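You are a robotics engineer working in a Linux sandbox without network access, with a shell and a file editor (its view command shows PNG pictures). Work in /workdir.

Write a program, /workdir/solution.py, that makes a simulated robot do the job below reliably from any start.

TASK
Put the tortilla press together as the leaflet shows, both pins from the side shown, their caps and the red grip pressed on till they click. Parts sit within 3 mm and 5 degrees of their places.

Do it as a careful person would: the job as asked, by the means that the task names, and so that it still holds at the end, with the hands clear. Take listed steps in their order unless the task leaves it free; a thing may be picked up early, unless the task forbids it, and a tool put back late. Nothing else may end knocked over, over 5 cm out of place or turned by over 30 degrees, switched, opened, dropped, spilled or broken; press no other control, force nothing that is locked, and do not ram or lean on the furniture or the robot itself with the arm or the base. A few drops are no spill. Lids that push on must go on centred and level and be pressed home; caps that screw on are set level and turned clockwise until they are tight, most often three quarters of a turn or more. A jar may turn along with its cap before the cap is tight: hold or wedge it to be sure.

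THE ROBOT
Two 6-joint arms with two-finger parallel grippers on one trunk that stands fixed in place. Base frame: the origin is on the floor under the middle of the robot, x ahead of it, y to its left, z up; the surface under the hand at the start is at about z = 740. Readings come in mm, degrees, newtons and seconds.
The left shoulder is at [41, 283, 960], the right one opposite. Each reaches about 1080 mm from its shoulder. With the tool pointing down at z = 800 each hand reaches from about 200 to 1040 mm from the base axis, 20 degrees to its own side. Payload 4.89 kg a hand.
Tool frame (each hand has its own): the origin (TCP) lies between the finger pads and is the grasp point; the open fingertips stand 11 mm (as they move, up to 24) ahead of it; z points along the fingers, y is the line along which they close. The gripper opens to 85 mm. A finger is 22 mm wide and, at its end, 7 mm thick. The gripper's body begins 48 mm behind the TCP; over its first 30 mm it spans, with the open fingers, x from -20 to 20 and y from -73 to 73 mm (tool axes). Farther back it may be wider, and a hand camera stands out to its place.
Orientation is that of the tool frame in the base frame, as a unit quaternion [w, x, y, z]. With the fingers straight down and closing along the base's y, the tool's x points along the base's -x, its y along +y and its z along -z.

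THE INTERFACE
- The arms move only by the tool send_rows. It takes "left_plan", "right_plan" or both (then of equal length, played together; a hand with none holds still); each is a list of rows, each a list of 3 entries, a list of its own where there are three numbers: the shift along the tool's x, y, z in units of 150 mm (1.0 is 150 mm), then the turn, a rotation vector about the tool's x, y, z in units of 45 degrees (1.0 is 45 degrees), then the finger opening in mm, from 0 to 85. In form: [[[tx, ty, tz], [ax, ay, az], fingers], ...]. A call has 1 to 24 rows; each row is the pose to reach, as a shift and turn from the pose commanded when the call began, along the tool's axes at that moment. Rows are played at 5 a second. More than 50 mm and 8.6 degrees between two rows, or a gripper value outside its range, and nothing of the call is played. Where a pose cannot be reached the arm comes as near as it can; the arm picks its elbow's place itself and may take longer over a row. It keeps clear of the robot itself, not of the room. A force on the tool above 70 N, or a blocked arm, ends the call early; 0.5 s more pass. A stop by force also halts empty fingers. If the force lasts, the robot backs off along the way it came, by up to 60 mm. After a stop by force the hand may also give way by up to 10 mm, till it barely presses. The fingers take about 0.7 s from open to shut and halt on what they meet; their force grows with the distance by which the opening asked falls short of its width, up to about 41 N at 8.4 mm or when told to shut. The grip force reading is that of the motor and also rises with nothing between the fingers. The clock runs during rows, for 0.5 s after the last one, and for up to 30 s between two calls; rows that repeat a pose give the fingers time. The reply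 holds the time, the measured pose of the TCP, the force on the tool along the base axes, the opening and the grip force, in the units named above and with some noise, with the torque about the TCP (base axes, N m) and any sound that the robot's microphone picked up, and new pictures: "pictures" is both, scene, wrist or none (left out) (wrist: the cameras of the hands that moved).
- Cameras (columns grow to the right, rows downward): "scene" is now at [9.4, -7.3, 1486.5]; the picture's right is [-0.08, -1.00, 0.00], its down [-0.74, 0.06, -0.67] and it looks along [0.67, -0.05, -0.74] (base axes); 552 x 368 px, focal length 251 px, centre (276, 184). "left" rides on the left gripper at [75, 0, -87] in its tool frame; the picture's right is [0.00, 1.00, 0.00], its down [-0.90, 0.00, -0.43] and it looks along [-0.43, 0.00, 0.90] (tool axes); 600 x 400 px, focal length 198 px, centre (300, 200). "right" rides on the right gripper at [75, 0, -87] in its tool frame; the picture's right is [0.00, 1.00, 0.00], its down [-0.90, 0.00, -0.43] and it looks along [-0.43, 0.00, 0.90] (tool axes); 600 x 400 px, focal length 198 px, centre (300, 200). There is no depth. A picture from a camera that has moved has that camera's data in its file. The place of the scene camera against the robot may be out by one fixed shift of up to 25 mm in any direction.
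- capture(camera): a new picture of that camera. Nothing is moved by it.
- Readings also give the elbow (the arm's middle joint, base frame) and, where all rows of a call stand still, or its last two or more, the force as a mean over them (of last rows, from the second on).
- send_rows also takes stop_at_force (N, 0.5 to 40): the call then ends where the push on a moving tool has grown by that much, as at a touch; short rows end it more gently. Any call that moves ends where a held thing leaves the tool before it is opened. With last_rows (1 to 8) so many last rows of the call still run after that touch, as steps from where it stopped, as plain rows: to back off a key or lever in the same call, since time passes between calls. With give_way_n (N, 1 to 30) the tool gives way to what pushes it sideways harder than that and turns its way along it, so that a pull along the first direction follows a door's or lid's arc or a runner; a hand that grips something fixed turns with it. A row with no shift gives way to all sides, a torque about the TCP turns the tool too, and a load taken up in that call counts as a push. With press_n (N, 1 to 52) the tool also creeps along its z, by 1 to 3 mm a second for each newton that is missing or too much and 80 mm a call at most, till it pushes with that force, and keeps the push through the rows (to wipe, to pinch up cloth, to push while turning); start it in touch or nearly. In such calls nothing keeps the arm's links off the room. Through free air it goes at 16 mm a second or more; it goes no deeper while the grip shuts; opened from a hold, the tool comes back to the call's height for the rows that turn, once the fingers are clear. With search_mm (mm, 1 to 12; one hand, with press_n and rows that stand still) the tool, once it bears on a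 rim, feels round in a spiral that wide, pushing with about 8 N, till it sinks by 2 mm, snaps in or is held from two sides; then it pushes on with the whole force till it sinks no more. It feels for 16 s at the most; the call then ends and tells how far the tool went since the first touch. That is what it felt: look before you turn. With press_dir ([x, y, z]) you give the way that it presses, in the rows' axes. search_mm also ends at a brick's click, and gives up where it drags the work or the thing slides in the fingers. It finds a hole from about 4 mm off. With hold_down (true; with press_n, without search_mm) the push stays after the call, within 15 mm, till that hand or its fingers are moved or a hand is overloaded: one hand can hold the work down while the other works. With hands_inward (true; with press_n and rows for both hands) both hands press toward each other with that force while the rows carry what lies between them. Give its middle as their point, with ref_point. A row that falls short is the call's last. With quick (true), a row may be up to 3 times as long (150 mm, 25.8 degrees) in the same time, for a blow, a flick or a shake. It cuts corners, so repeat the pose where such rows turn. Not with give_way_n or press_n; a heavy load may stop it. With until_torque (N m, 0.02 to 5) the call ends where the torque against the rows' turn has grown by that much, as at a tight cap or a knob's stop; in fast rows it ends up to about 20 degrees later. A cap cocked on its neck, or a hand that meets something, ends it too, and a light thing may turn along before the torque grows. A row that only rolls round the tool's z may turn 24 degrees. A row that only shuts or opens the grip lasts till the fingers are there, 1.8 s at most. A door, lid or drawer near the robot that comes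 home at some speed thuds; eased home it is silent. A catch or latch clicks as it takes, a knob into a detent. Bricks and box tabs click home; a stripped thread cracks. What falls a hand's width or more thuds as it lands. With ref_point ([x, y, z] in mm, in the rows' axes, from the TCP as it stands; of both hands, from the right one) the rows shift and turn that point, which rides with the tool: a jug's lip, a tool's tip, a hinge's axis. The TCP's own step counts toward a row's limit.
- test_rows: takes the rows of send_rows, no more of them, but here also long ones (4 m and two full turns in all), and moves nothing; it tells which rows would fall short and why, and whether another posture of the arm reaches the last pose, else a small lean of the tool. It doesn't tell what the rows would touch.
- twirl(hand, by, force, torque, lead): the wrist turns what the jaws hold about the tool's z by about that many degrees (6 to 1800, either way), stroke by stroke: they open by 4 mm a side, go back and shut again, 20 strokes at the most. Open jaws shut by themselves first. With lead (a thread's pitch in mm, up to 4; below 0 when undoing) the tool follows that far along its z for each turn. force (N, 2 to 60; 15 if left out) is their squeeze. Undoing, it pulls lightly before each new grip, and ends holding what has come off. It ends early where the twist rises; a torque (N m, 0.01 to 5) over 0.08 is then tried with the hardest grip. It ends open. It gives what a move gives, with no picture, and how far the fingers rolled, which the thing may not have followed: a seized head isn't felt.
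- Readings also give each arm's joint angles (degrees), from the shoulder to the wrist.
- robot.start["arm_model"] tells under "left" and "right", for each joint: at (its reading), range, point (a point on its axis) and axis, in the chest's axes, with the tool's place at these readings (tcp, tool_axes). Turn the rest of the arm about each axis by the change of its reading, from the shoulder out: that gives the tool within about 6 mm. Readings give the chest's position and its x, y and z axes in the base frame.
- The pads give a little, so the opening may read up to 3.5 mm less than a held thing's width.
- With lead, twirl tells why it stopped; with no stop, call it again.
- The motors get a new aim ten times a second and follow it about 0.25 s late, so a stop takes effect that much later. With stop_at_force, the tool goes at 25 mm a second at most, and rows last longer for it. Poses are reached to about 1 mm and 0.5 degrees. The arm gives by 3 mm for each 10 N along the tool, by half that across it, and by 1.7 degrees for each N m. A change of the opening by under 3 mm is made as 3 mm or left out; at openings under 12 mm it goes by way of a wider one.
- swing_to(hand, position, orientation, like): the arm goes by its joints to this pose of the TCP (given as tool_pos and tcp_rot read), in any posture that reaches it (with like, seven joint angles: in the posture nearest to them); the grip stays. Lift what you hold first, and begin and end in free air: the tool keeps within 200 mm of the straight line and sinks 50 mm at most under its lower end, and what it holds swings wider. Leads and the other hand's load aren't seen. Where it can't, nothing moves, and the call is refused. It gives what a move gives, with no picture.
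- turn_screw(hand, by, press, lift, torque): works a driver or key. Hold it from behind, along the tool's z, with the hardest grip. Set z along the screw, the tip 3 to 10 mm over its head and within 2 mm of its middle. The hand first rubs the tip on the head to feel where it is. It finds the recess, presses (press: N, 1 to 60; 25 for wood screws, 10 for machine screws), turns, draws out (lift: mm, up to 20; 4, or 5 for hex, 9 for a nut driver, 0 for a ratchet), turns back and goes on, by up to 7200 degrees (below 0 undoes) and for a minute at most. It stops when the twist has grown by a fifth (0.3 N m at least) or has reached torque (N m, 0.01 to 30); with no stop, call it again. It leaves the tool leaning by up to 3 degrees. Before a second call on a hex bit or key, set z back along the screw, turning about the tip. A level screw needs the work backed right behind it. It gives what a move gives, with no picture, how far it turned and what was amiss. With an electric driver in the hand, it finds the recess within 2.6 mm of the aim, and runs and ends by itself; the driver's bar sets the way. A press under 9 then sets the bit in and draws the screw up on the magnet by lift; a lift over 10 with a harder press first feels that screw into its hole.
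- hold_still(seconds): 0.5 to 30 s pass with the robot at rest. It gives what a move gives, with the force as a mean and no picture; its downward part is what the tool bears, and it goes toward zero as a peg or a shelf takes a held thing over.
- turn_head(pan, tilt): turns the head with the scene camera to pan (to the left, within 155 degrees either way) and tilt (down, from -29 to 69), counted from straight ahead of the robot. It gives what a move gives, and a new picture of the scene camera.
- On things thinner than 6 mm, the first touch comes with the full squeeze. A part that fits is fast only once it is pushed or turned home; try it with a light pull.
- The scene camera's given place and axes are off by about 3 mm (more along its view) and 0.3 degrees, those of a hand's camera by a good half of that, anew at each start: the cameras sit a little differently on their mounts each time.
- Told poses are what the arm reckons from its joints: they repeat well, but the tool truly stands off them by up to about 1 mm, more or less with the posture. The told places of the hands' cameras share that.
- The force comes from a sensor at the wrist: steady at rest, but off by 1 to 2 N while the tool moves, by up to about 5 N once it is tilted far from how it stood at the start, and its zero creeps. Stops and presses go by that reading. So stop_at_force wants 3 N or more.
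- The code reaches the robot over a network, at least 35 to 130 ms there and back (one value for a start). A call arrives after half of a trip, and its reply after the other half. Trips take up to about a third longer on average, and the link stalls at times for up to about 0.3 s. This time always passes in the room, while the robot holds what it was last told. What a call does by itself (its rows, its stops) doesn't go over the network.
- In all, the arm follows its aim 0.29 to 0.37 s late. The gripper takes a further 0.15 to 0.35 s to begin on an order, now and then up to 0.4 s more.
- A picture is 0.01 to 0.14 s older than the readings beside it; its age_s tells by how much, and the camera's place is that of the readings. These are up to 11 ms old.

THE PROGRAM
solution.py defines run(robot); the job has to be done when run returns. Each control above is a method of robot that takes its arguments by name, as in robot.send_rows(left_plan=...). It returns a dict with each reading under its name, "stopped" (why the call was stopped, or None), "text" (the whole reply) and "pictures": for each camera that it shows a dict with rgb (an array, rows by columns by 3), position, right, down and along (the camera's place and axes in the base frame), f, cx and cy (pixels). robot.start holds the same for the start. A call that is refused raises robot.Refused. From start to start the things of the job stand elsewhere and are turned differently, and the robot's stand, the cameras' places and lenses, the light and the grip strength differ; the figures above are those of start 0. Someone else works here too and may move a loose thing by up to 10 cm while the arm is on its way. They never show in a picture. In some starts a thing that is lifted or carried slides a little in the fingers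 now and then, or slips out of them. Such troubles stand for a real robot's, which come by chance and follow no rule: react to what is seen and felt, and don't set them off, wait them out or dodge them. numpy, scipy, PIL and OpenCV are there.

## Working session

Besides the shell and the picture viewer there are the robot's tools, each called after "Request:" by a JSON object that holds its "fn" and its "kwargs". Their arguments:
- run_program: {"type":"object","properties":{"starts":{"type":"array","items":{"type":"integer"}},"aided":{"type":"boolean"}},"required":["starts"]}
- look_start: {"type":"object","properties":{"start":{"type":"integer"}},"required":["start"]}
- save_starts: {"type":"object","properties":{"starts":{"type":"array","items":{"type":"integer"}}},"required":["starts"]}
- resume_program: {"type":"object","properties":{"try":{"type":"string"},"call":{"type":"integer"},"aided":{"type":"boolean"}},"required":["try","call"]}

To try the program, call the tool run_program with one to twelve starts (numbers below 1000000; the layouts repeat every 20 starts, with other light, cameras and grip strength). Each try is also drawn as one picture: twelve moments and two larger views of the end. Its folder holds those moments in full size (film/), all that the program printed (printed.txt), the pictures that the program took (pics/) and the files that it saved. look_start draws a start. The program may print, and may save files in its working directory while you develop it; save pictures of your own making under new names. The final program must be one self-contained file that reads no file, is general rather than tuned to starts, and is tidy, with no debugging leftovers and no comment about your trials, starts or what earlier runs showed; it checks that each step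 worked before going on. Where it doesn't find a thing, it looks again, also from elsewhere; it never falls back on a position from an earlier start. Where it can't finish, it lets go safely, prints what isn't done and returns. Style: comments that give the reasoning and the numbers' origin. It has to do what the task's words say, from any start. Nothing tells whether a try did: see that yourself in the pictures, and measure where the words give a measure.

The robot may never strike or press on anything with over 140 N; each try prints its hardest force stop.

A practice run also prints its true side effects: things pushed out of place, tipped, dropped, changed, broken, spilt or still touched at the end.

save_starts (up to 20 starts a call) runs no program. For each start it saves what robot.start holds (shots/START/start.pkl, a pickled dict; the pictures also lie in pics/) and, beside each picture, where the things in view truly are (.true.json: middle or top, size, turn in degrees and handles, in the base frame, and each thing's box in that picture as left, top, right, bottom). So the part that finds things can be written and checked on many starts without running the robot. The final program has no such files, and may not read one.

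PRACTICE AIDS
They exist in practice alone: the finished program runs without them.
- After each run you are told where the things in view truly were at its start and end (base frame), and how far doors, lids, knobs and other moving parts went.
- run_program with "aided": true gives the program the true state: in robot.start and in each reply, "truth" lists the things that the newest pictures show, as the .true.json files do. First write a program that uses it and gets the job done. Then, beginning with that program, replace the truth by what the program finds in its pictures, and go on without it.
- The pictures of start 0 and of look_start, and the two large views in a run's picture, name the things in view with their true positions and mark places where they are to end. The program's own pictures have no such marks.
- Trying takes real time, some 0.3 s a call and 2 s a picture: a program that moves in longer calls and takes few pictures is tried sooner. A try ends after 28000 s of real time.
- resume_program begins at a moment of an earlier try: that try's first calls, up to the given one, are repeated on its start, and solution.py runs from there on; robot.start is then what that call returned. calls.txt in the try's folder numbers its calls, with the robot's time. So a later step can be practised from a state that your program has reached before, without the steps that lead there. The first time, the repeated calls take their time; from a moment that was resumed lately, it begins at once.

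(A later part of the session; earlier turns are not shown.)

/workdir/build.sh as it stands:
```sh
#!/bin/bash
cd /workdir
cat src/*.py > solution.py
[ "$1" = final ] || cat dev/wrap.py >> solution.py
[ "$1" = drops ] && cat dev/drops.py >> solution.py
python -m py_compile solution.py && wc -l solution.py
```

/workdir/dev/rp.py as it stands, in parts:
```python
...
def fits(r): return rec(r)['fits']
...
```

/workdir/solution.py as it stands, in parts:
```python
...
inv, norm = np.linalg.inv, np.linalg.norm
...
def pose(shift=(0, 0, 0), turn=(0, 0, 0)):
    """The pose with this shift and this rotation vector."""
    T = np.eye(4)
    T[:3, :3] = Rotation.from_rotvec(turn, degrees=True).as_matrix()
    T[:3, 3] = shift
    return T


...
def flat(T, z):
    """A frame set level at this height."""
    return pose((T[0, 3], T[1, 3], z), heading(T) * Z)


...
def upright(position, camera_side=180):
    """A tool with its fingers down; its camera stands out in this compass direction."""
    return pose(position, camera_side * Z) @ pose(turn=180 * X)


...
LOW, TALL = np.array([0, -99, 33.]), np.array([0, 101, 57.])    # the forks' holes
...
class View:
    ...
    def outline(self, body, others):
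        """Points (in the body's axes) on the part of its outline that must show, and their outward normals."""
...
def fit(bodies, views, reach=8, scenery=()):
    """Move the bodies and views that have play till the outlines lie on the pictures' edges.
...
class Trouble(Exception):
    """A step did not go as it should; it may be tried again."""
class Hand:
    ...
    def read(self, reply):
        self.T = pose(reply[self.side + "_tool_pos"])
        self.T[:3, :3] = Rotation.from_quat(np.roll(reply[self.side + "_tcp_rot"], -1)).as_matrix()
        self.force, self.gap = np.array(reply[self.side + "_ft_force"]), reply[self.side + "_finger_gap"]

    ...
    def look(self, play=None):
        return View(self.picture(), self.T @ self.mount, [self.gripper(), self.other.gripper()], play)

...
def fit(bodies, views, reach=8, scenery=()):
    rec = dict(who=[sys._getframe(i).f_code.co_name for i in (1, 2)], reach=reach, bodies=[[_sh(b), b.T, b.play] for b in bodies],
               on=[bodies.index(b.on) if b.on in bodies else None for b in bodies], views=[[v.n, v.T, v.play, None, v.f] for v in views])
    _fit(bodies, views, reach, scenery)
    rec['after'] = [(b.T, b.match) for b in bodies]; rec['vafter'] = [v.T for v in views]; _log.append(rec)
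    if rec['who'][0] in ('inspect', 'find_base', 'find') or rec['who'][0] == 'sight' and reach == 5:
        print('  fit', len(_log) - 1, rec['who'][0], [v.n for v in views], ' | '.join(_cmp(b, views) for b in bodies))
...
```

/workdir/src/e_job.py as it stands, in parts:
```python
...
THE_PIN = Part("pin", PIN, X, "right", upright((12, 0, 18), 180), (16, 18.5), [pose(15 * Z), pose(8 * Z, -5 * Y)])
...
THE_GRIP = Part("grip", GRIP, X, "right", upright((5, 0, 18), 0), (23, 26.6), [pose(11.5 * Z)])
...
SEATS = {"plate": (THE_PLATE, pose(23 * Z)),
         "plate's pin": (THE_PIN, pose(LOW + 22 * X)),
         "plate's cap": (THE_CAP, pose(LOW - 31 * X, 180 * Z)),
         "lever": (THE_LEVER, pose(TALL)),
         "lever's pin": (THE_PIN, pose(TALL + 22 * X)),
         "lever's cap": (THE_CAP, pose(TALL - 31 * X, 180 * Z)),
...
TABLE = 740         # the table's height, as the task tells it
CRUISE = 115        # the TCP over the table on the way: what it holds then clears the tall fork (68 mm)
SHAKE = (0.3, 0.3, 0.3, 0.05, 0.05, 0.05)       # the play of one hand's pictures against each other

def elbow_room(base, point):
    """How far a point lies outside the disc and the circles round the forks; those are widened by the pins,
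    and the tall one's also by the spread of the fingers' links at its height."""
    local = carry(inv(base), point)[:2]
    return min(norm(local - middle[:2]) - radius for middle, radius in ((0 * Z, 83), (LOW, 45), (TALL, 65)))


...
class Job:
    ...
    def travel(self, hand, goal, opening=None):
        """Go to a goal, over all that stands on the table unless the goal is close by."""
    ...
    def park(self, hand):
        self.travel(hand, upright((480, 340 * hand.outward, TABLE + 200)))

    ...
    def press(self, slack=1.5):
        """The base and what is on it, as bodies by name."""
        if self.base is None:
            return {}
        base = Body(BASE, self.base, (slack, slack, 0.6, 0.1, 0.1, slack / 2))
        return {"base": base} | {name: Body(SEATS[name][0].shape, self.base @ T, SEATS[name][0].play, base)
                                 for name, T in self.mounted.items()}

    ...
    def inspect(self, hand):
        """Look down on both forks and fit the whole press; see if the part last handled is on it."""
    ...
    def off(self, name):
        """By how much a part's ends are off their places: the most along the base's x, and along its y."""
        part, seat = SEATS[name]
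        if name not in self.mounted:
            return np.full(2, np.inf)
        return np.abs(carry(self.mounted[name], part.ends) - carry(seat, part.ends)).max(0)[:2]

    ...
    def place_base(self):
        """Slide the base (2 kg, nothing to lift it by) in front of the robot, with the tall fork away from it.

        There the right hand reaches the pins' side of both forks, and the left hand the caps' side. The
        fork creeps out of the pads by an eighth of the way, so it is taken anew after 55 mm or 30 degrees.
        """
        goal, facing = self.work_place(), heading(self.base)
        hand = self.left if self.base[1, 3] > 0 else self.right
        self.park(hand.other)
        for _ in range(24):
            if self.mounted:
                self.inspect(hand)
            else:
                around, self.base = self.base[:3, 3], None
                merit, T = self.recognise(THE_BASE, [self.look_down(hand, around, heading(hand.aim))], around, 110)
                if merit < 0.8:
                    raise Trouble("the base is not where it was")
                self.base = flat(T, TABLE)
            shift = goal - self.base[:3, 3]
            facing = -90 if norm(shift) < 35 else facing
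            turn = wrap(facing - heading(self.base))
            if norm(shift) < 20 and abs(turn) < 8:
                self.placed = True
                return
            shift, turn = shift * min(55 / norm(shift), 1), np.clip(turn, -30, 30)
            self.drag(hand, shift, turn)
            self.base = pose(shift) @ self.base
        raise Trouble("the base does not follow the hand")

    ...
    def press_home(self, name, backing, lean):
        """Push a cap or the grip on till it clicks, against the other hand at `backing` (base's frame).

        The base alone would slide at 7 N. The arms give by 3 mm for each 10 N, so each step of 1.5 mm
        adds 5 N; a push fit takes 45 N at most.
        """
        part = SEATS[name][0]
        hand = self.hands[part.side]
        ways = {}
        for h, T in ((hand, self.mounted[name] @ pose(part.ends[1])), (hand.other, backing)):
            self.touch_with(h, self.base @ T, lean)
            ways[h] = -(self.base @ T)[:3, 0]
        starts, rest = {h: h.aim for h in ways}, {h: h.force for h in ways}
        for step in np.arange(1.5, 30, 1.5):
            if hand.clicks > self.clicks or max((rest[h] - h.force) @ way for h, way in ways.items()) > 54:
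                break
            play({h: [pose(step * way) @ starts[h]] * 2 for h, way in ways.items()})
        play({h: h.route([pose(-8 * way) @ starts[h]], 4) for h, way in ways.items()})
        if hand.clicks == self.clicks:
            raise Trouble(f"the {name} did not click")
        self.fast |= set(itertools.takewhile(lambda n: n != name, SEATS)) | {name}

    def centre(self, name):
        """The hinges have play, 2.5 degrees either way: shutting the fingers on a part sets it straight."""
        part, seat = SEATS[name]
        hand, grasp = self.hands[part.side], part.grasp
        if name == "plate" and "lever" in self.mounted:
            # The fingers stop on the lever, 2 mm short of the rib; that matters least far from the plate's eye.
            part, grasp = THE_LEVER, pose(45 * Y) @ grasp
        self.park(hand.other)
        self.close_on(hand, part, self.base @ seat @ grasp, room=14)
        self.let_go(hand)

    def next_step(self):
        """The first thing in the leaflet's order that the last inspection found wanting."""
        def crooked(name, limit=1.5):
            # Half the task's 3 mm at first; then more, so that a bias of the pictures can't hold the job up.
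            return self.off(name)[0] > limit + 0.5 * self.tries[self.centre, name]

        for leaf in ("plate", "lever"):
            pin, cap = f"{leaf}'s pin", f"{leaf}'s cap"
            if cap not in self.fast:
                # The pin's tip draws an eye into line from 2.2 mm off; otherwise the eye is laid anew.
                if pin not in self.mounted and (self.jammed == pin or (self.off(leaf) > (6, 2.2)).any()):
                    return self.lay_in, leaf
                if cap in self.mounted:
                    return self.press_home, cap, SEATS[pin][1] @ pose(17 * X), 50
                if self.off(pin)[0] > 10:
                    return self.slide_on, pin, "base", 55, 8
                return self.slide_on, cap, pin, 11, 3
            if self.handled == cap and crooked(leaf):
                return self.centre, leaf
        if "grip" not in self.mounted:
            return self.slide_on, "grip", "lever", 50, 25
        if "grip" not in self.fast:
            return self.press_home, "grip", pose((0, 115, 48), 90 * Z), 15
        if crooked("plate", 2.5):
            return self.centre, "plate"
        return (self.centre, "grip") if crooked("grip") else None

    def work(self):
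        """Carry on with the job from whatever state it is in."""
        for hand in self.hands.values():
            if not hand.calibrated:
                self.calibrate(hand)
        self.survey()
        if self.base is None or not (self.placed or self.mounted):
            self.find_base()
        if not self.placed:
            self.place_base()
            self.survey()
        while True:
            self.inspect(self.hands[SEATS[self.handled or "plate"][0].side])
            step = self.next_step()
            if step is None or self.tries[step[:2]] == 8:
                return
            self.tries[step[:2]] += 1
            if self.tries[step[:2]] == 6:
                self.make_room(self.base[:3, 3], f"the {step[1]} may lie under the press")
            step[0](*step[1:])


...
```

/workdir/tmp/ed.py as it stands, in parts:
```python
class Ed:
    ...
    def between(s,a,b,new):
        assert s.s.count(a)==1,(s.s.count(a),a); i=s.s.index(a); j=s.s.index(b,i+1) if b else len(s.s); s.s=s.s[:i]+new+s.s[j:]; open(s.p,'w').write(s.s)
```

```bash
cd /workdir && cat src/c_vision.py; cat dev/wrap.py dev/drops.py dev/resume.py dev/chk.py dev/judge.py
```

```text
# ------------------------------------------------------------------ seeing

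class Body:
    """A shape at a pose. A fit may move it by about `play` (shifts and turns in its own axes),
    and moves it along with the body that it is `on`."""

    def __init__(self, shape, T, play=None, on=None):
        self.shape, self.T, self.play, self.on = shape, T, play, on
        self.found = self.match = 0     # how many points of its outline the last fit found, and what share


class View:
    """A picture from the camera pose T, with the bodies (grippers) that stood in it.

    Light and colour cast differ, so colours are judged against the table's in the same picture:
    by the log ratios red/green and blue/green, which shadows leave alone, and by log brightness.
    The limits lie between the values measured on the table (0, 0, 0), on bare metal (0.3, 0.45, 0.3),
    wood (0.75, -0.4, 0.1), brass (0.8, -1.2, 0.1), the grip (2.7, 0.1, -1.3) and black (0.3, 0.5, -2.4).
    """

    def __init__(self, picture, T, hiders=(), play=None):
        self.T, self.hiders, self.play, self.on = T, list(hiders), play, None
        self.f, self.centre = picture["f"], np.array([picture["cx"], picture["cy"]]) - 0.5
        self.size = np.array(picture["rgb"].shape[1::-1])
        light = (picture["rgb"].astype("f4") / 255) ** 2.2 + 0.002
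        red, green, blue = np.log(light).transpose(2, 0, 1)
        greenness = 2 * green - red - blue
        lit = green > np.percentile(green, 35)
        table = lit & (green - red > np.percentile((green - red)[lit], 75) - 0.1) & (greenness > 0.3)
        self.light = light / np.median(light[table] if table.any() else light[lit], 0)
        red, green, blue = np.log(self.light).transpose(2, 0, 1)
        a, b, level = red - green, blue - green, (red + green + blue) / 3
        self.colours = {
            "black": ramp(level, -0.4, -3.0) * ramp(a, 1.6, 1.0),
            "grey": ramp(b, 0.05, 0.35) * ramp(level, -1.9, -1.0) * ramp(a, 1.2, 0.8),
            "brass": ramp(b, -0.45, -1.1) * ramp(a, 2.2, 1.7),
            "red": ramp(a, 1.2, 2.2),
            "any": 1 - ramp(np.hypot(a, b), 0.4, 0.15) * ramp(level, -1.9, -1.1)}

    def pixels(self, points):
        """Where points given in the camera's axes show."""
        return self.centre + self.f * points[..., :2] / np.maximum(points[..., 2:], 1e-3)

    def depth(self, body, pixels):
        """The depth at which each pixel meets a body."""
        T = inv(body.T) @ self.T
        rays = np.c_[(pixels - self.centre) / self.f, np.ones(len(pixels))]
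        return body.shape.hit(T[:3, 3], rays @ T[:3, :3].T)

    def nearest(self, bodies, pixels, colour):
        """The depth at which each pixel first meets one of the bodies, and whether that has this colour."""
        depths = np.array([np.full(len(pixels), np.inf)] + [self.depth(body, pixels) for body in bodies])
        return depths.min(0), np.array([False] + [body.shape.colour == colour for body in bodies])[depths.argmin(0)]

    def outline(self, body, others):
        """Points (in the body's axes) on the part of its outline that must show, and their outward normals."""
        T, points, normals = inv(self.T) @ body.T, [np.zeros((0, 3))], [np.zeros((0, 2))]
        for piece in body.shape.pieces:
            corners = carry(T, piece)
            if corners[:, 2].min() < 15:
                continue
            ring = ConvexHull(self.pixels(corners)).vertices
            ring = np.r_[ring, ring[0]]
            sides = np.diff(self.pixels(corners[ring]), axis=0)
            ends = np.r_[0, np.cumsum(norm(sides, axis=1))]
            s = np.arange(0.7, ends[-1], max(1.5, ends[-1] / 400))
            side = sides[np.searchsorted(ends, s) - 1]
            points.append(np.stack([np.interp(s, ends, c) for c in piece[ring].T], 1))
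            normals.append(side[:, ::-1] * (1, -1) / norm(side, axis=1)[:, None])
        points, normals = np.vstack(points), np.vstack(normals)
        seen = carry(T, points)
        pixels = self.pixels(seen)
        shows = ((pixels > 4) & (pixels < self.size - 5)).all(1)
        points, normals, pixels, depth = points[shows], normals[shows], pixels[shows], seen[shows, 2]
        # An edge is lost behind a nearer thing, and in front of one of its own colour.
        others = [other for other in [*others, *self.hiders] if other is not body]
        behind, alike = self.nearest([body, *others], pixels + 2 * normals, body.shape.colour)
        shows = (~alike & (behind >= depth) & np.isinf(self.depth(body, pixels + 0.2 * normals))
                 & (self.nearest(others, pixels - 1.5 * normals, None)[0] >= depth - 3))
        return points[shows], normals[shows]

    def edges(self, colour, pixels, normals, reach):
        """How far out along each normal this colour ends (within `reach` pixels), and how clearly (0 to 1)."""
        steps = np.arange(-reach - 2, reach + 2.1, 0.5)
        lines = pixels[:, None] + steps[:, None] * normals[:, None]
        share = sample(self.colours[colour], lines)
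        fall = (share[:, :-8] + share[:, 2:-6] - share[:, 6:-2] - share[:, 8:]) / 2
        best = (fall * np.exp(-(steps[4:-4] / reach) ** 2 / 2)).argmax(1)
        offset, clear = steps[4 + best], fall[np.arange(len(best)), best]
        # Blur mixes light, so the true edge lies half way between the light inside and outside. That
        # is judged along the direction in colour space that shading of either side disturbs least.
        near = np.linspace(-2.5, 2.5, 21)
        light = sample(self.light, pixels[:, None] + (offset[:, None] + near)[..., None] * normals[:, None])
        inner, outer = light[:, :3].mean(1), light[:, -3:].mean(1)
        spread = sum(c[:, :, None] * c[:, None] + 0.01 * (c ** 2).sum(1)[:, None, None] * np.eye(3)
                     for c in (inner, outer)) + 1e-6 * np.eye(3)
        way = np.linalg.solve(spread, (inner - outer)[..., None])
        inside = ((light - outer[:, None]) @ way)[..., 0] / ((inner - outer)[:, None] @ way + 1e-9)[..., 0]
        return offset + 0.25 * (ramp(inside, 0.3, 0.7).sum(1) - len(near) / 2), clear

    def chart(self, colour, xs, ys, z, known):
        """How far each cell of a level grid has this colour; nan where a gripper hides it, or a known body of it."""
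        coarse = np.mgrid[0:self.size[1] + 1:4, 0:self.size[0] + 1:4][::-1].transpose(1, 2, 0)
        hidden = (np.isfinite(self.nearest(self.hiders, coarse.reshape(-1, 2), None)[0])
                  | self.nearest(known, coarse.reshape(-1, 2), colour)[1])
        cells = np.stack(np.meshgrid(xs, ys, [z], indexing="ij"), -1)[:, :, 0]
        pixels = np.clip(self.pixels(carry(inv(self.T), cells)), -9, 9999)
        shows = ((pixels > 0) & (pixels < self.size - 1)).all(-1)
        shows &= sample(hidden.reshape(coarse.shape[:2]).astype("f4"), pixels / 4) < 0.2
        return np.where(shows, sample(self.colours[colour], pixels), np.nan)

    def search(self, shape, rest, around, radius, known):
        """Where a shape, lying as in the pose `rest` but for a turn and a shift, may be: [(score, pose)].

        The score is the share of its colour within its outline less that in a band round it. Paper in
        the band counts against it too, which rules out the parts that are printed on the leaflet.
        """
        corners = carry(rest, shape.corners)
        middle = np.r_[(corners.max(0) + corners.min(0))[:2] / 2, np.median(corners[:, 2])]
        span, eye = norm(corners - middle, axis=1).max(), self.T[:3, 3]
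        spot = np.r_[around[:2], middle[2]]
        cell = max(span / 50, 0.8 * norm(spot - eye) / self.f)
        half, band = int(1.2 * span / cell) + 8, np.ones((7, 7))
        grid = cell * np.arange(-int(radius / cell) - half, int(radius / cell) + half + 1)
        own, paper = (np.nan_to_num(self.chart(colour, spot[0] + grid, spot[1] + grid, spot[2], known), nan=unseen)
                      for colour, unseen in ((shape.colour, 0.5), ("grey", 0)))
        poses, scores = [], []
        for turn in np.linspace(0, 360, int(np.clip(0.8 * span, 24, 90)), endpoint=False):
            poses.append(pose(spot, turn * Z) @ pose(-middle) @ rest)
            inside = np.zeros((2 * half + 1,) * 2, "u1")
            for piece in shape.pieces:
                rays = carry(poses[-1], piece) - eye
                shadow = (eye + rays * (spot[2] - eye[2]) / np.minimum(rays[:, 2:], -20) - spot)[:, 1::-1]
                cv2.fillConvexPoly(inside, cv2.convexHull(np.int32(np.rint(shadow / cell + half))), 1)
            ring = cv2.dilate(inside, band) - inside
            inside, ring = (np.float32(m / max(m.sum(), 1)) for m in (inside, ring))
            scores.append(cv2.matchTemplate(own, inside - ring, cv2.TM_CCORR)
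                          - cv2.matchTemplate(paper, ring, cv2.TM_CCORR))
        best, turns = np.max(scores, 0), np.argmax(scores, 0)
        peaks = np.argwhere((best > 0.15) & (best == ndimage.maximum_filter(best, int(1.5 * span / cell))))
        found = [(best[i, j], pose((grid[i + half], grid[j + half], 0)) @ poses[turns[i, j]]) for i, j in peaks]
        return sorted(found, key=lambda f: -f[0])[:4]


def sample(image, pixels):
    return cv2.remap(image, pixels.astype("f4"), None, cv2.INTER_LINEAR)


def fit(bodies, views, reach=8, scenery=()):
    """Move the bodies and views that have play till the outlines lie on the pictures' edges.

    Gauss-Newton steps with a shrinking search along the outline; edges that disagree lose their weight.
    The scenery is made of bodies that only hide things.
    Blur and mirroring swell or shrink an outline by some tenths of a pixel. That is an unknown of its
    own for each body in each view, or it would be mistaken for a change of distance.
    """
    free = [thing for thing in [*bodies, *views] if thing.play is not None]
    slot = {id(thing): slice(6 * i, 6 * i + 6) for i, thing in enumerate(free)}
    expected = {id(thing): thing.T for thing in free}
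    pairs = list(itertools.product(views, enumerate(bodies)))
    play = np.concatenate([thing.play for thing in free] + [np.full(len(pairs), 0.4)]) + 1e-3
    # Neighbouring points on an edge err alike, so each one counts as good to only 1.5 pixels.
    stiffness, shift = (1.5 / play) ** 2, np.zeros(len(play))
    for reach in (reach, reach, 0.6 * reach, 3, 2, 2):
        shift[6 * len(free):] = 0
        rows, misses, weights, owners = [np.zeros((0, len(shift)))], [[]], [[]], [[]]
        for swell, (view, (number, body)) in enumerate(pairs, 6 * len(free)):
            points, normals = view.outline(body, [*bodies, *scenery])
            if len(points) == 0:
                continue
            seen = carry(inv(view.T) @ body.T, points)
            miss, clear = view.edges(body.shape.colour, view.pixels(seen), normals, reach)
            # Pixels along the normal for each mm that the point moves in the camera's axes.
            slope = view.f / seen[:, 2:] * np.c_[normals, -(normals * seen[:, :2]).sum(1) / seen[:, 2]]
            row = np.zeros((len(points), len(shift)))
            row[:, swell] = 1
            for thing, sign in ((body, 1), (body.on, 1), (view, -1)):
                if id(thing) in slot:
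                    T = inv(thing.T) @ view.T
                    pull = sign * slope @ T[:3, :3].T
                    row[:, slot[id(thing)]] = np.c_[pull, np.radians(np.cross(carry(T, seen), pull))]
            rows.append(row)
            misses.append(miss)
            weights.append(ramp(clear, 0.12, 0.4))
            owners.append(np.full(len(points), number))
        rows, misses, weights, owners = (np.concatenate(c) for c in (rows, misses, weights, owners))
        step = np.zeros(len(shift))
        for scale in (reach, reach / 2, reach / 4, reach / 4):
            w = weights / (1 + ((misses - rows @ step) / scale) ** 2) ** 2
            step = np.linalg.solve((rows.T * w) @ rows + np.diag(stiffness), rows.T @ (w * misses) - stiffness * shift)
        shift += step
        for thing in free:
            change = shift[slot[id(thing)]]
            thing.T = expected[id(thing)] @ pose(change[:3], change[3:])
            if id(thing.on) in slot:
                thing.T = thing.on.T @ inv(expected[id(thing.on)]) @ thing.T
    found = weights / (1 + ((misses - rows @ step) / 0.7) ** 4)
    for number, body in enumerate(bodies):
        body.found = found[owners == number].sum()
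        body.match = body.found / max((owners == number).sum(), 12)




# ---- development wrapper (not part of the final program)
import pickle, sys, traceback, time
np.set_printoptions(precision=1, suppress=True, linewidth=200)
_out = open('log.txt', 'w'); _print = print
def print(*a, **k):
    _print(*a, file=_out, flush=True)
    if a and not str(a[0]).startswith((' ', '==')): _print('%.0fs' % _clock[0], *[str(x)[:400] for x in a])
_n = [0]; _truth = {}; _clock = [0]; _calls = [0]
_KEY = {id(BASE): ('press base', [0, 1, 34]), id(PLATE): ('press plate', [0, -13, 13.5]), id(LEVER): ('press lever', [0, -102.5, 0]),
        id(PIN): ('hinge pin', [-19, 0, 0]), id(CAP): ('pin cap', [0, 0, 0]), id(GRIP): ('lever grip', [0, 0, 0])}
class _Robot:
    def __init__(s, r): s.r = r; s.start = r.start; s.Refused = r.Refused
    def capture(s, camera):
        r = s.r.capture(camera=camera); _n[0] += 1; _calls[0] += 1
        p = r['pictures'][camera]; p['n'] = _n[0]; p['truth'] = r.get('truth') or []
        cv2.imwrite('v%03d.png' % _n[0], p['rgb'][..., ::-1])
        return r
    def send_rows(s, **k):
        _calls[0] += 1
        r = s.r.send_rows(**k); _clock[0] = r['clock']
        extra = [l for l in r['text'].split('\n') if not l.startswith(('left_', 'right_', 'chest', 'head pan', 'clock', 'stopped in row')) and 'joints allow' not in l and 'mean' not in l]
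        who = sys._getframe(2).f_code.co_name
        if who == 'feel' and not r['stopped'] and not extra:
            L = sys._getframe(2).f_locals; h = L['self']; f = np.array(r[h.side + '_ft_force']) - L['rest']; w = L['way']
            _feel.append('%.0f(%.0f %.0f %.0f)' % (L['left'], -f @ w, f @ np.cross(Z, w), f[2]) if norm(f) > 2 else '.')
        elif r['stopped'] or extra or k.get('stop_at_force') or who in ('grip', 'press_home'):
            print('   %.0fs #%d' % (r['clock'], _calls[0]), sys._getframe(3).f_code.co_name if who in ('move', 'grip') else who, *['%s %s F %s gap %s' % (h[0], np.array(r[h + '_tool_pos']), np.array(r[h + '_ft_force']), r[h + '_finger_gap']) for h in ('left', 'right') if h + '_plan' in k],
                  'TOUCH' if r['stopped'] and 'as was asked;' in r['stopped'] else (r['stopped'] or ''), extra or '')
        return r
_feel = []; _hf = Hand.feel
def _hfeel(s, goal):
    _feel.clear(); r = None
    try: r = _hf(s, goal); return r
    finally: print('  feel', ''.join(x if x == '.' else ' ' + x + ' ' for x in _feel), 'short', r and round(r, 1), 'aside', (s.T - goal)[:3, 3])
Hand.feel = _hfeel
_vinit = View.__init__
def _v(s, picture, *a, **k):
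    _vinit(s, picture, *a, **k); s.n = picture.get('n'); s.truth = picture.get('truth', [])
    _views[s.n] = [s.n, s.T, s.play, [(_sh(h), h.T) for h in s.hiders], s.f, s.truth]
View.__init__ = _v; _views = {}
def _cmp(b, views):
    if id(b.shape) not in _KEY: return ''
    name, c0 = _KEY[id(b.shape)]; c = carry(b.T, c0)
    ts = [t for v in views for t in v.truth if t['name'] == name]
    if not ts: return '%s %.2f at %s' % (name.split()[-1], b.match, c) + (' h %.1f' % heading(b.T) if b.shape is BASE else '')
    t = min(ts[::-1], key=lambda t: norm(c - t['centre']))
    return '%s %.2f e %s %.1f t%d' % (name.split()[-1], b.match, c - t['centre'], wrap(heading(b.T) - t['yaw']), t['tilt'])
_fit = fit; _log = []
def _sh(b): return _KEY[id(b.shape)][0] if id(b.shape) in _KEY else (b.shape.colour, b.shape.pieces)
def fit(bodies, views, reach=8, scenery=()):
    rec = dict(who=[sys._getframe(i).f_code.co_name for i in (1, 2)], reach=reach, bodies=[[_sh(b), b.T, b.play] for b in bodies],
               on=[bodies.index(b.on) if b.on in bodies else None for b in bodies], views=[[v.n, v.T, v.play, None, v.f] for v in views])
    _fit(bodies, views, reach, scenery)
    rec['after'] = [(b.T, b.match) for b in bodies]; rec['vafter'] = [v.T for v in views]; _log.append(rec)
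    if rec['who'][0] in ('inspect', 'find_base', 'find') or rec['who'][0] == 'sight' and reach == 5:
        print('  fit', len(_log) - 1, rec['who'][0], [v.n for v in views], ' | '.join(_cmp(b, views) for b in bodies))
_refine = Job.refine
def _r(s, part, guess, views, turns):
    k = len(_log); b = _refine(s, part, guess, views, turns)
    if sys._getframe(1).f_code.co_name != 'recognise':
        print('  refine', k, [v.n for v in views], _cmp(b, views), np.array([100 * r['after'][0][1] for r in _log[k:k + 5]]).astype(int), 'slant %.0f' % np.degrees(np.arccos(min(b.T[2, 2], 1))))
    return b
Job.refine = _r
_rec = Job.recognise
def _rc(s, part, views, around, radius, visited=()):
    m, T = _rec(s, part, views, around, radius, visited)
    if radius < 200 or m > .6: print('  recognise', [v.n for v in views], '%.2f' % m, '' if T is None else _cmp(Body(part.shape, T), views))
    return m, T
Job.recognise = _rc
_sight = Job.sight
def _s(s, hand, *a, **k):
    r = _sight(s, hand, *a, **k); print('  slid', twist(hand.held @ hand.part.grasp), 'gap', hand.gap); return r
Job.sight = _s
_gf = Job.grasp_for
def _g(s, part, T):
    r = _gf(s, part, T)
    if r[1] != 8 or np.abs(r[0] - part.grasp).max() > 0: print('  grasp', r[0][:3, 3], r[1])
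    return r
Job.grasp_for = _g
_cal = Hand.find_mount
def _c(s):
    r = _cal(s); print('  mount', s.side, '%.2f' % r[0], r[1][:3, 3]); return r
Hand.find_mount = _c
_wp = Job.work_place
def _w(s):
    r = _wp(s); print('  work place', r, 'from', s.base[:3, 3], heading(s.base)); return r
Job.work_place = _w
_ns = Job.next_step
def _nx(s):
    r = _ns(s); print('  off', *['%s %s' % (n, s.off(n)) for n in s.mounted])
    print('==', r and (r[0].__name__, r[1]), '%.0fs #%d cpu %.0f' % (_clock[0], _calls[0], time.process_time())); return r
Job.next_step = _nx
_run = run
def run(robot):
    try: _run(_Robot(robot))
    except Exception: print(traceback.format_exc()[-380:])
    finally: pickle.dump(dict(fits=_log, views=_views), open('fits.pkl', 'wb'))

# ---- development only: open the fingers on the way, to practise picking dropped parts up again
_rng = [None]; _dropped = {}; _play0 = play; _jobs = []
_ji = Job.__init__
def _jinit(s, robot):
    _ji(s, robot); _jobs.append(s); _rng[0] = np.random.default_rng(int(robot.start['pictures']['left']['rgb'].sum()))
Job.__init__ = _jinit
def play(paths, touch=None):
    hand, path = next(iter(paths.items())); name = _jobs[0].handled
    if hand.part and len(path) > 8 and name not in _dropped:
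        _dropped[name] = _rng[0].random() < _P.get(hand.part.name, .6)
        if _dropped[name]:
            k = int(_rng[0].integers(1, len(path) - 1))
            _play0({hand: path[:k]}); hand.opening, hand.part = hand.gap + 14, None
            _play0({hand: path[k:k + 4]}); print('  DROP', name, 'row', k, 'of', len(path), hand.T[:3, 3])
            hand.grip(0)
            raise Trouble('[test] dropped the ' + name)
    return _play0(paths, touch)
_P = {}

# ---- development only: take up a try in which the first parts are on and the next was dropped
_ji2 = Job.__init__
def _jinit2(s, robot):
    p = robot.start['pictures']; clock = robot.start['clock']; done = _DONE[min(_DONE, key=lambda t: abs(t - clock))]
    for side in ('left', 'right'):
        p[side] = robot.capture(camera=side)['pictures'][side]
    _ji2(s, robot); names = list(SEATS)
    s.mounted = {n: SEATS[n][1] for n in names[:done]}; s.fast = set(names[:3 * (done // 3)]); s.placed = True
    s.tries[names[done]] = 1
    for h in s.hands.values(): s.park(h)
Job.__init__ = _jinit2
# judge runs from the last truth in their views (aided runs), and sum up the log
import sys,glob,re,pickle,numpy as np
for d in sorted(glob.glob('/workdir/runs/%03d_*'%int(sys.argv[1])),key=lambda d:int(d.split('start')[1])):
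    L=open(d+'/log.txt').read()
    steps=re.findall(r"== \('(\w+)', ['\"](.*?)['\"]\)",L)
    feels=re.findall(r'feel.*short (\S+)',L)
    slid=[np.array(x.split(),float) for x in re.findall(r'slid \[(.*?)\]',L)]
    print(d.split('_')[1],'steps',len(steps),'legs',L.split("== ")[0].count('let_go'),'feel',' '.join(feels),'| slid',' '.join('(%.0f %.0f %.0f)'%(s[0],s[2],s[4]) for s in slid if abs(s[0])>4 or abs(s[2])>6 or abs(s[4])>7))
# paste the "truly, at the end" lines on stdin: worst offset of each part from its seat, in the base's frame
import sys,re,numpy as np
SEAT={'press plate':[(0,-14,776.5)],'press lever':[(0,-2.5,797)],'hinge pin':[(3,-100,773),(3,100,797)],'pin cap':[(-30.5,-100,773),(-30.5,100,797)],'lever grip':[(0,-99.5,797)]}
for line in sys.stdin:
    if '|' not in line: continue
    tag,line=line.split('|'); ths=re.findall(r'([a-z ]+?) middle \[(.*?)\], turned (\S+)',line)
    ths=[(n.strip(),np.array(p.split(','),float),float(t)) for n,p,t in ths]
    _,b,y=[t for t in ths if t[0]=='press base'][0]; a=np.radians(y); R=np.array([[np.cos(a),np.sin(a),0],[-np.sin(a),np.cos(a),0],[0,0,1]])
    out=[]
    for n,p,t in ths:
        if n in SEAT:
            q=R@(p-b*[1,1,0]); e=min((q-s for s in SEAT[n]),key=np.linalg.norm)
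            out.append('%s %.1f'%(n.split()[1],np.linalg.norm(e))+(' (%d deg)'%((t-y+180)%360-180) if n.startswith('press') else ''))
    print(tag,len(out),'parts:',', '.join(out))
```

```bash
cd /workdir && sed -n 252,300p src/e_job.py; cat tmp/ed.py; ls runs | tail -20; for d in runs/028* runs/029* runs/030* runs/031*; do echo $d; grep -E '^(==|  off|Look|Not|The)' $d/log.txt | cut -c1-220 | tail -30; done
```

```text
                break
            if norm(change[:3]) < 8 and norm(change[3:]) < 20:
                return T
        raise Trouble(f"the {part.name} is not where it was")

    def tip_over(self, hand, place):
        """Set a standing cap down at a slant of 62 degrees; it falls onto its side from 47 on."""
        self.close_on(hand, THE_CAP_ON_END, pose(place) @ THE_CAP_ON_END.grasp, room=8)
        slanted = pose(place + 8.5 * Z, -62 * X) @ pose(-8.5 * Z) @ THE_CAP_ON_END.grasp
        hand.move(raised(hand.aim, 50), raised(slanted, 50))
        hand.move(slanted, touch=3)
        self.let_go(hand)

    def inspect(self, hand):
        """Look down on both forks and fit the whole press; see if the part last handled is on it."""
        self.park(hand.other)
        views = self.closeups = []
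        for y in (15, 135):
            self.travel(hand, self.base @ upright((0, y, CRUISE + 10), 270), 85)
            views.append(hand.look(SHAKE))
        name, fits = self.handled, []
        # A pin or the grip may have been left part way on. And when the press has been dragged by the lever,
        # what is not on the lever lags behind by up to 6 degrees, round the tall fork.
        outs = (0, 15, 30) if name and SEATS[name][0] in (THE_PIN, THE_GRIP) else (0,)
        for lag, out in itertools.product((0, 3, -3, 6, -6), outs):
            if name:
                self.mounted[name] = SEATS[name][1] @ pose(out * X)
            bodies = self.press(slack=8)
            for lagging in bodies.keys() & {"base", "plate", "plate's pin", "plate's cap"}:
                bodies[lagging].T = self.base @ pose(TALL, lag * Z) @ pose(-TALL) @ inv(self.base) @ bodies[lagging].T
            fit(list(bodies.values()), [copy.copy(view) for view in views], 14)
            fits.append(bodies)
            if all(body.match > 0.6 for body in bodies.values() if body.on):
                break
        bodies = max(fits, key=lambda f: sum(body.match for body in f.values()))
        base = bodies.pop("base")
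        if base.match < 0.3:
            self.base = None
            raise Trouble("the base is not where it was")
        self.base = flat(base.T, TABLE)
        for name, body in bodies.items():
            # The base's bare disc passes for up to half of the plate's outline.
            if body.match > (0.6 if name == "plate" else 0.3):
                self.mounted[name] = flat(inv(base.T) @ body.T, SEATS[name][1][2, 3])
            elif name not in self.fast:
                del self.mounted[name]

    def off(self, name):
        """By how much a part's ends are off their places: the most along the base's x, and along its y."""
class Ed:
    def __init__(s,p): s.p='/workdir/src/'+p; s.s=open(s.p).read()
    def __call__(s,a,b):
        assert s.s.count(a)==1,(s.s.count(a),a); s.s=s.s.replace(a,b); open(s.p,'w').write(s.s)
    def between(s,a,b,new):
        assert s.s.count(a)==1,(s.s.count(a),a); i=s.s.index(a); j=s.s.index(b,i+1) if b else len(s.s); s.s=s.s[:i]+new+s.s[j:]; open(s.p,'w').write(s.s)
026_start68
026_start69
026_start70
026_start71
027_start72
027_start73
027_start74
027_start75
027_start76
027_start77
027_start78
027_start79
027_start80
027_start81
027_start82
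027_start83
028_start73
029_start80
030_start83
031_start76
runs/028_start73
  off plate [1.1 0.3] plate's pin [0.1 0.3] plate's cap [0.1 0.1] lever [1.9 0.2] lever's pin [0.6 0.4]
== ('slide_on', "lever's cap") 892s #29 cpu 6
Looking again: the cap lies too near the press.
  off plate [1.7 0. ] plate's pin [0.7 0.9] plate's cap [0.5 0.7] lever [18.3  0.6] lever's pin [0.1 1.3]
== ('slide_on', "lever's cap") 1041s #117 cpu 30
  off plate [1.7 0.1] plate's pin [0.5 0.8] plate's cap [0.5 0.5] lever [15.7  0.5] lever's pin [0.9 1.2] lever's cap [1.4 1.2]
== ('press_home', "lever's cap") 1113s #149 cpu 48
  off plate [0.9 0.1] plate's pin [0.4 0.8] plate's cap [0.3 0.4] lever [13.7  0.3] lever's pin [0.4 1.1] lever's cap [0.2 0.3]
== ('centre', 'lever') 1150s #165 cpu 51
  off plate [1.1 0.5] plate's pin [0.5 0.3] plate's cap [0.3 0.1] lever [16.1  0.6] lever's pin [0.4 1.6] lever's cap [0.2 0.1]
== ('centre', 'lever') 1184s #178 cpu 53
  off plate [1.  0.5] plate's pin [0.5 0.3] plate's cap [0.4 0.1] lever [15.8  0.6] lever's pin [0.5 1.5] lever's cap [0.  0.1]
== ('centre', 'lever') 1217s #191 cpu 56
  off plate [1.1 0.5] plate's pin [0.6 0.2] plate's cap [0.5 0.2] lever [16.   0.7] lever's pin [0.5 1.3] lever's cap [0.  0.2]
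== ('centre', 'lever') 1250s #204 cpu 59
  off plate [1.1 0.5] plate's pin [0.5 0.3] plate's cap [0.4 0.1] lever [16.   0.6] lever's pin [0.6 1.1] lever's cap [0.  0.2]
== ('centre', 'lever') 1282s #217 cpu 62
  off plate [1.5 0.6] plate's pin [0.6 0.2] plate's cap [0.4 0.3] lever [15.8  0.6] lever's pin [0.6 1. ] lever's cap [0.1 0.1]
== ('centre', 'lever') 1315s #230 cpu 64
Looking again: the lever may lie under the press.
  off plate [0.9 1. ] plate's pin [0.3 1. ] plate's cap [0.1 1.3] lever [19.1  0.6] lever's pin [ 1.1 10.7] lever's cap [0.  0.3]
== ('centre', 'lever') 1455s #313 cpu 77
  off plate [0.5 0.8] plate's pin [0.1 1. ] plate's cap [0.3 1.1] lever [1.6 0.3] lever's pin [0.8 8.4] lever's cap [0.2 0.9]
== ('slide_on', 'grip') 1486s #326 cpu 79
  off plate [0.3 0.6] plate's pin [0. 1.] plate's cap [0.4 1.1] lever [1.2 0.9] lever's pin [0.9 8.3] lever's cap [0.1 0.5] grip [1.4 1.3]
== ('press_home', 'grip') 1571s #375 cpu 84
  off plate [0.2 0.4] plate's pin [0. 1.] plate's cap [0.4 1.1] lever [2.  0.9] lever's pin [0.7 8. ] lever's cap [0.1 0.8] grip [1.  0.1]
== None 1608s #393 cpu 84
Not done: lever's pin.
runs/029_start80
== ('slide_on', "lever's pin") 921s #65 cpu 38
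  off plate [0.7 0.4] plate's pin [0.2 0.5] plate's cap [0.2 0.3] lever [1.4 0. ] lever's pin [0.5 1. ]
== ('slide_on', "lever's cap") 1031s #114 cpu 58
Looking again: the cap lies too near the press.
  off plate [2.  0.3] plate's pin [1.  0.4] plate's cap [1.8 0.8] lever [31.3  1.9] lever's pin [0.  1.4]
== ('slide_on', "lever's cap") 1160s #180 cpu 94
  off plate [0.9 0.4] plate's pin [0.6 0.6] plate's cap [0.8 1.1] lever [27.7  1.4] lever's pin [0.4 1.4] lever's cap [1.9 0.8]
== ('press_home', "lever's cap") 1251s #212 cpu 117
  off plate [3.9 0.5] plate's pin [0.2 0.8] plate's cap [0.4 1.3] lever [27.1  1.2] lever's pin [0.1 1.2] lever's cap [0.2 0.3]
== ('centre', 'lever') 1291s #229 cpu 119
  off plate [0.9 0.3] plate's pin [0.  0.8] plate's cap [0.1 1.2] lever [27.1  1.2] lever's pin [0.  1.3] lever's cap [0.2 0.2]
== ('centre', 'lever') 1325s #242 cpu 122
  off plate [0.9 0.3] plate's pin [0.  0.9] plate's cap [0.  1.3] lever [27.1  1.2] lever's pin [0.1 1.2] lever's cap [0.2 0.3]
== ('centre', 'lever') 1359s #255 cpu 125
  off plate [1.  0.3] plate's pin [0.  0.9] plate's cap [0.  1.3] lever [27.1  1.2] lever's pin [0. 1.] lever's cap [0.2 0.3]
== ('centre', 'lever') 1392s #268 cpu 127
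  off plate [0.9 0.3] plate's pin [0.  0.9] plate's cap [0.  1.2] lever [27.1  1.2] lever's pin [0.1 0.9] lever's cap [0.4 0. ]
== ('centre', 'lever') 1426s #281 cpu 131
  off plate [0.9 0.4] plate's pin [0.1 0.9] plate's cap [0.1 1.3] lever [27.1  1.2] lever's pin [0.2 0.6] lever's cap [0.3 0. ]
== ('centre', 'lever') 1460s #294 cpu 133
Looking again: the lever may lie under the press.
  off plate [1.1 0.1] plate's pin [0.1 1.1] plate's cap [0.2 0.7] lever [17.9  0.4] lever's pin [0.6 6.2] lever's cap [0.  0.4]
== ('centre', 'lever') 1605s #377 cpu 151
  off plate [1.1 0.3] plate's pin [0.3 0.9] plate's cap [0.1 0.7] lever [4.7 0.2] lever's pin [0.4 6.3] lever's cap [0.1 0.1]
== ('slide_on', 'grip') 1639s #390 cpu 152
  off plate [1.2 0.3] plate's pin [0.3 0.9] plate's cap [0.3 0.7] lever [0.4 0.4] lever's pin [0.3 6.3] lever's cap [0.2 0.3] grip [0.3 1.4]
== ('press_home', 'grip') 1722s #435 cpu 158
  off plate [1.1 0.2] plate's pin [0.2 0.9] plate's cap [0.3 0.6] lever [0.9 0.5] lever's pin [0.2 6. ] lever's cap [0.2 0.3] grip [0.3 0.2]
== None 1759s #453 cpu 159
Not done: lever's pin.
runs/030_start83
  off plate [1.2 0.3] plate's pin [0.1 0.4] plate's cap [0.2 0.6] lever [0.3 0. ] lever's pin [0.1 0.5] lever's cap [0.6 0.1]
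== ('slide_on', 'grip') 1136s #25 cpu 8
Looking again: the grip lies too near the press.
  off plate [1.  0.2] plate's pin [0.  0.6] plate's cap [0.2 0.4] lever [15.9  0.6] lever's pin [0.4 1.5] lever's cap [0.  0.3]
== ('slide_on', 'grip') 1249s #91 cpu 23
  off plate [0.5 0.3] plate's pin [0.2 0.7] plate's cap [0.9 0.4] lever [16.8  0.6] lever's pin [0.6 2.1] lever's cap [0.3 1.1] grip [15.7  1.4]
== ('press_home', 'grip') 1346s #138 cpu 39
  off plate [0.8 0.2] plate's pin [0.2 0.6] plate's cap [0.3 0.2] lever [15.3  0.3] lever's pin [0.5 2.1] lever's cap [0.3 0.9] grip [ 0. 30.]
== None 1384s #156 cpu 48
Not done: grip.
runs/031_start76
  off plate [0.4 0. ] plate's pin [0.1 0.6] plate's cap [0.1 0. ] lever [0.5 0.1] lever's pin [0.5 0.4]
== ('slide_on', "lever's cap") 1106s #27 cpu 7
Looking again: the cap lies too near the press.
  off plate [0.5 0.3] plate's pin [0.3 0.7] plate's cap [0.  0.4] lever's pin [0.5 1.2]
== ('slide_on', "lever's cap") 1227s #93 cpu 32
  off plate [1.  0.3] plate's pin [0.1 0.8] plate's cap [0.  0.6] lever's pin [0.7 3.8] lever's cap [1.6 1.2]
== ('press_home', "lever's cap") 1303s #125 cpu 48
  off plate [1.4 0.2] plate's pin [0.4 0.7] plate's cap [0.3 0.4] lever's pin [0.4 6.2] lever's cap [0.3 0.8]
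== ('centre', 'lever') 1341s #141 cpu 51
  off plate [0.8 0. ] plate's pin [0.5 0.8] plate's cap [0.3 0.2] lever's pin [0.3 6.4] lever's cap [0.3 0.3]
== ('centre', 'lever') 1374s #154 cpu 53
  off plate [0.6 0.1] plate's pin [0.4 1. ] plate's cap [0.3 0.2] lever's pin [0.2 6.3] lever's cap [0.2 0.2]
== ('centre', 'lever') 1408s #167 cpu 55
  off plate [0.9 0.1] plate's pin [0.4 1. ] plate's cap [0.4 0.2] lever's pin [0.2 6.1] lever's cap [0.3 0.1]
== ('centre', 'lever') 1442s #180 cpu 57
  off plate [0.8 0. ] plate's pin [0.6 1. ] plate's cap [0.3 0.2] lever's pin [0.2 5.8] lever's cap [0.2 0.1]
== ('centre', 'lever') 1475s #193 cpu 60
  off plate [1. 0.] plate's pin [0.6 1.1] plate's cap [0.4 0.2] lever's pin [0.3 5.4] lever's cap [0.1 0.2]
== ('centre', 'lever') 1509s #206 cpu 62
Looking again: the lever may lie under the press.
  off plate [1.  0.8] plate's pin [0.2 1.2] plate's cap [0.1 0.8] lever's pin [0.2 5.1] lever's cap [0.1 0.7]
== ('centre', 'lever') 1655s #289 cpu 76
  off plate [1.  0.9] plate's pin [0.2 1.1] plate's cap [0.  1.1] lever's pin [0.2 5.2] lever's cap [0.3 0.2]
== ('centre', 'lever') 1689s #302 cpu 78
  off plate [0.9 0.9] plate's pin [0.3 1.3] plate's cap [0.1 1.1] lever's pin [0.3 4.9] lever's cap [0.3 0.2]
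== ('centre', 'lever') 1723s #315 cpu 80
Not done: lever's pin, grip.
```

```bash
cd /workdir && cp -r src tmp/src_v31 && cat > tmp/e32.py <<'EOF'
exec(open('/workdir/tmp/ed.py').read())
e=Ed('e_job.py')
e.between('    def inspect(self, hand):','    def off(self, name):','''    def inspect(self, hand):
        """Look down on both forks and fit the press, with all the parts up to the one last handled."""
        self.park(hand.other)
        views = self.closeups = []
        for y in (15, 135):
            self.travel(hand, self.base @ upright((0, y, CRUISE + 10), 270), 85)
            views.append(hand.look(SHAKE))
        self.mounted, last, fits = {name: SEATS[name][1] for name in up_to(self.handled)}, self.handled, []
        # A pin or the grip may have been left part way on. The lever may lie aslant in its fork; when the
        # press is being dragged by it, it is the rest that lags behind.
        outs = (0, 15, 30) if last and last not in self.fast and SEATS[last][0] in (THE_PIN, THE_GRIP) else (0,)
        for slant, out in itertools.product((0, 3, -3, 6, -6) if "lever" in self.mounted else (0,), outs):
            bodies, swing = self.press(slack=8), self.base @ pose(TALL, slant * Z) @ pose(-TALL) @ inv(self.base)
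            for name, body in bodies.items():
                body.T = body.T @ pose(out * X * (name == last))
                if (name in ("lever", "grip")) == self.placed:
                    body.T = swing @ body.T
            fit(list(bodies.values()), [copy.copy(view) for view in views], 14)
            fits.append(bodies)
            if all(body.match > 0.6 for body in bodies.values() if body.on):
                break
        bodies = max(fits, key=lambda f: sum(body.match for body in f.values()))
        base = bodies.pop("base")
        if base.match < 0.3:
            self.base = None
            raise Trouble("the base is not where it was")
        self.base = flat(base.T, TABLE)
        # The base's bare disc passes for up to half of the plate's outline.
        self.mounted = {name: flat(inv(base.T) @ body.T, SEATS[name][1][2, 3]) for name, body in bodies.items()
                        if name in self.fast or body.match > (0.6 if name == "plate" else 0.3)}

''')
e('''def elbow_room(base, point):''','''def up_to(name):
    """The parts' names in the leaflet's order, as far as this one."""
    return list(SEATS)[:list(SEATS).index(name) + 1] if name else []


def elbow_room(base, point):''')
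e('''self.fast |= set(itertools.takewhile(lambda n: n != name, SEATS)) | {name}''','''self.fast.update(up_to(name))''')
e('''            self.base = pose(shift) @ self.base
''','''            self.base = pose(shift) @ self.base @ pose(turn=turn * Z)
''')
e('''self.base @ seat @ grasp, room=14)''','''self.base @ seat @ grasp, room=20)''')
e('''            return self.off(name)[0] > limit + 0.5 * self.tries[self.centre, name]

        for leaf in ("plate", "lever"):''','''            tries = self.tries[self.centre, name]
            return tries < 5 and self.off(name)[0] > limit + 0.5 * tries

        for leaf, following in (("plate", "lever"), ("lever", "grip")):''')
e('''            if self.handled == cap and crooked(leaf):''','''            if following not in self.mounted and crooked(leaf):''')
e('''            if self.tries[step[:2]] == 6:''','''            if self.tries[step[:2]] == 6 and step[1] not in self.mounted:''')
EOF
python tmp/e32.py && sed -i 's/s.tries\[names\[done\]\] = 1/s.tries[names[done]] = 1; s.handled = names[done - 1]/' dev/resume.py && ./build.sh && cat dev/resume.py >> solution.py && echo "_DONE = {846: 5, 1064: 5, 1096: 6, 793: 4, 1477: 6}" >> solution.py && grep -n "def centre" -A 12 src/e_job.py
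```

```text
1260 solution.py
590:    def centre(self, name):
591-        """The hinges have play, 2.5 degrees either way: shutting the fingers on a part sets it straight."""
592-        part, seat = SEATS[name]
593-        hand, grasp = self.hands[part.side], part.grasp
594-        if name == "plate" and "lever" in self.mounted:
595-            # The fingers stop on the lever, 2 mm short of the rib; that matters least far from the plate's eye.
596-            part, grasp = THE_LEVER, pose(45 * Y) @ grasp
597-        self.park(hand.other)
598-        self.close_on(hand, part, self.base @ seat @ grasp, room=20)
599-        self.let_go(hand)
600-
601-    def next_step(self):
602-        """The first thing in the leaflet's order that the last inspection found wanting."""
```

Request:
{"fn": "resume_program", "kwargs": {"try": "027_start73", "call": 406}}

```text
start 73: the program ran to its end; ended at 1285 s after 226 calls; force stops 0; side effects: none; picture: runs/032_start73/film.png
truly, at the start (base frame, mm): press base middle [757.0, -91.0, 774.0], turned -81.0 degrees; press plate middle [769.0, 170.0, 753.0], turned 39.0 degrees; press lever middle [541.0, -308.0, 762.0], turned -9.0 degrees; hinge pin middle [816.0, -265.0, 755.0], turned -102.0 degrees; hinge pin middle [865.0, -275.0, 755.0], turned -102.0 degrees; lever grip middle [694.0, -368.0, 752.0], turned -160.0 degrees; pin cap middle [717.0, 333.0, 748.0], turned 59.0 degrees; pin cap middle [816.0, 332.0, 748.0], turned 56.0 degrees; narrow drying board middle [540.0, -315.0, 747.0], turned -99.0 degrees; pin rest middle [841.0, -270.0, 746.0], turned -102.0 degrees
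truly, at the end (base frame, mm): press base middle [478.0, -62.0, 774.0], turned -98.0 degrees; press plate middle [465.0, -60.0, 776.0], turned -98.0 degrees; press lever middle [476.0, -62.0, 797.0], turned -98.0 degrees; hinge pin middle [379.0, -51.0, 773.0], turned -178.0 degrees; hinge pin middle [577.0, -78.0, 797.0], turned 174.0 degrees; lever grip middle [380.0, -48.0, 797.0], turned -97.0 degrees; pin cap middle [383.0, -18.0, 773.0], turned -22.0 degrees; pin cap middle [581.0, -45.0, 797.0], turned -9.0 degrees; narrow drying board middle [539.0, -315.0, 747.0], turned -99.0 degrees; pin rest middle [844.0, -269.0, 746.0], turned -102.0 degrees
910s Looking again: the cap lies too near the press.
1285s The press is put together.
```

Request:
{"fn": "resume_program", "kwargs": {"try": "027_start80", "call": 374}}

```text
start 80: the program ran to its end; ended at 1430 s after 305 calls; force stops 0; side effects: none; picture: runs/033_start80/film.png
truly, at the start (base frame, mm): press base middle [723.0, -45.0, 774.0], turned -83.0 degrees; press plate middle [723.0, 216.0, 753.0], turned 17.0 degrees; press lever middle [581.0, -316.0, 762.0], turned -19.0 degrees; hinge pin middle [788.0, -255.0, 755.0], turned -99.0 degrees; hinge pin middle [838.0, -263.0, 755.0], turned -99.0 degrees; lever grip middle [785.0, -377.0, 752.0], turned 147.0 degrees; pin cap middle [548.0, 320.0, 748.0], turned 114.0 degrees; pin cap middle [773.0, 411.0, 748.0], turned 65.0 degrees; narrow drying board middle [579.0, -323.0, 747.0], turned -109.0 degrees; instruction leaflet middle [961.0, 313.0, 873.0], turned -95.0 degrees; pin rest middle [813.0, -259.0, 746.0], turned -99.0 degrees
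truly, at the end (base frame, mm): press base middle [592.0, -31.0, 774.0], turned -96.0 degrees; press plate middle [578.0, -29.0, 776.0], turned -96.0 degrees; press lever middle [591.0, -30.0, 797.0], turned 84.0 degrees; hinge pin middle [692.0, -44.0, 797.0], turned 170.0 degrees; hinge pin middle [492.0, -23.0, 772.0], turned 168.0 degrees; lever grip middle [494.0, -19.0, 797.0], turned -45.0 degrees; pin cap middle [496.0, 10.0, 773.0], turned -6.0 degrees; pin cap middle [695.0, -10.0, 797.0], turned 177.0 degrees; narrow drying board middle [570.0, -319.0, 747.0], turned -106.0 degrees; pin rest middle [814.0, -259.0, 746.0], turned -99.0 degrees
885s Looking again: the fingers missed the pin.
1046s Looking again: the cap lies too near the press.
1430s The press is put together.
```

Request:
{"fn": "resume_program", "kwargs": {"try": "027_start83", "call": 538}}

```text
start 83: the program ran to its end; ended at 1429 s after 176 calls; force stops 0; side effects: none; picture: runs/034_start83/film.png
truly, at the start (base frame, mm): press base middle [812.0, -115.0, 774.0], turned -95.0 degrees; press plate middle [666.0, 180.0, 753.0], turned -29.0 degrees; press lever middle [567.0, -363.0, 762.0], turned 19.0 degrees; hinge pin middle [834.0, -279.0, 755.0], turned -121.0 degrees; hinge pin middle [877.0, -305.0, 755.0], turned -121.0 degrees; lever grip middle [734.0, -368.0, 752.0], turned -180.0 degrees; pin cap middle [732.0, 375.0, 748.0], turned 58.0 degrees; pin cap middle [782.0, 371.0, 748.0], turned 124.0 degrees; narrow drying board middle [569.0, -370.0, 747.0], turned -71.0 degrees; pin rest middle [855.0, -292.0, 746.0], turned -121.0 degrees; instruction leaflet middle [917.0, 310.0, 873.0], turned -91.0 degrees
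truly, at the end (base frame, mm): press base middle [540.0, 51.0, 774.0], turned -85.0 degrees; press plate middle [526.0, 50.0, 776.0], turned -85.0 degrees; press lever middle [539.0, 51.0, 797.0], turned -85.0 degrees; hinge pin middle [641.0, 56.0, 797.0], turned 6.0 degrees; hinge pin middle [441.0, 40.0, 772.0], turned -172.0 degrees; lever grip middle [441.0, 43.0, 797.0], turned -85.0 degrees; pin cap middle [638.0, 89.0, 797.0], turned 5.0 degrees; pin cap middle [438.0, 73.0, 772.0], turned -174.0 degrees; narrow drying board middle [569.0, -370.0, 747.0], turned -71.0 degrees; pin rest middle [855.0, -292.0, 746.0], turned -121.0 degrees; instruction leaflet middle [917.0, 310.0, 873.0], turned -91.0 degrees
1152s Looking again: the grip lies too near the press.
1429s The press is put together.
```

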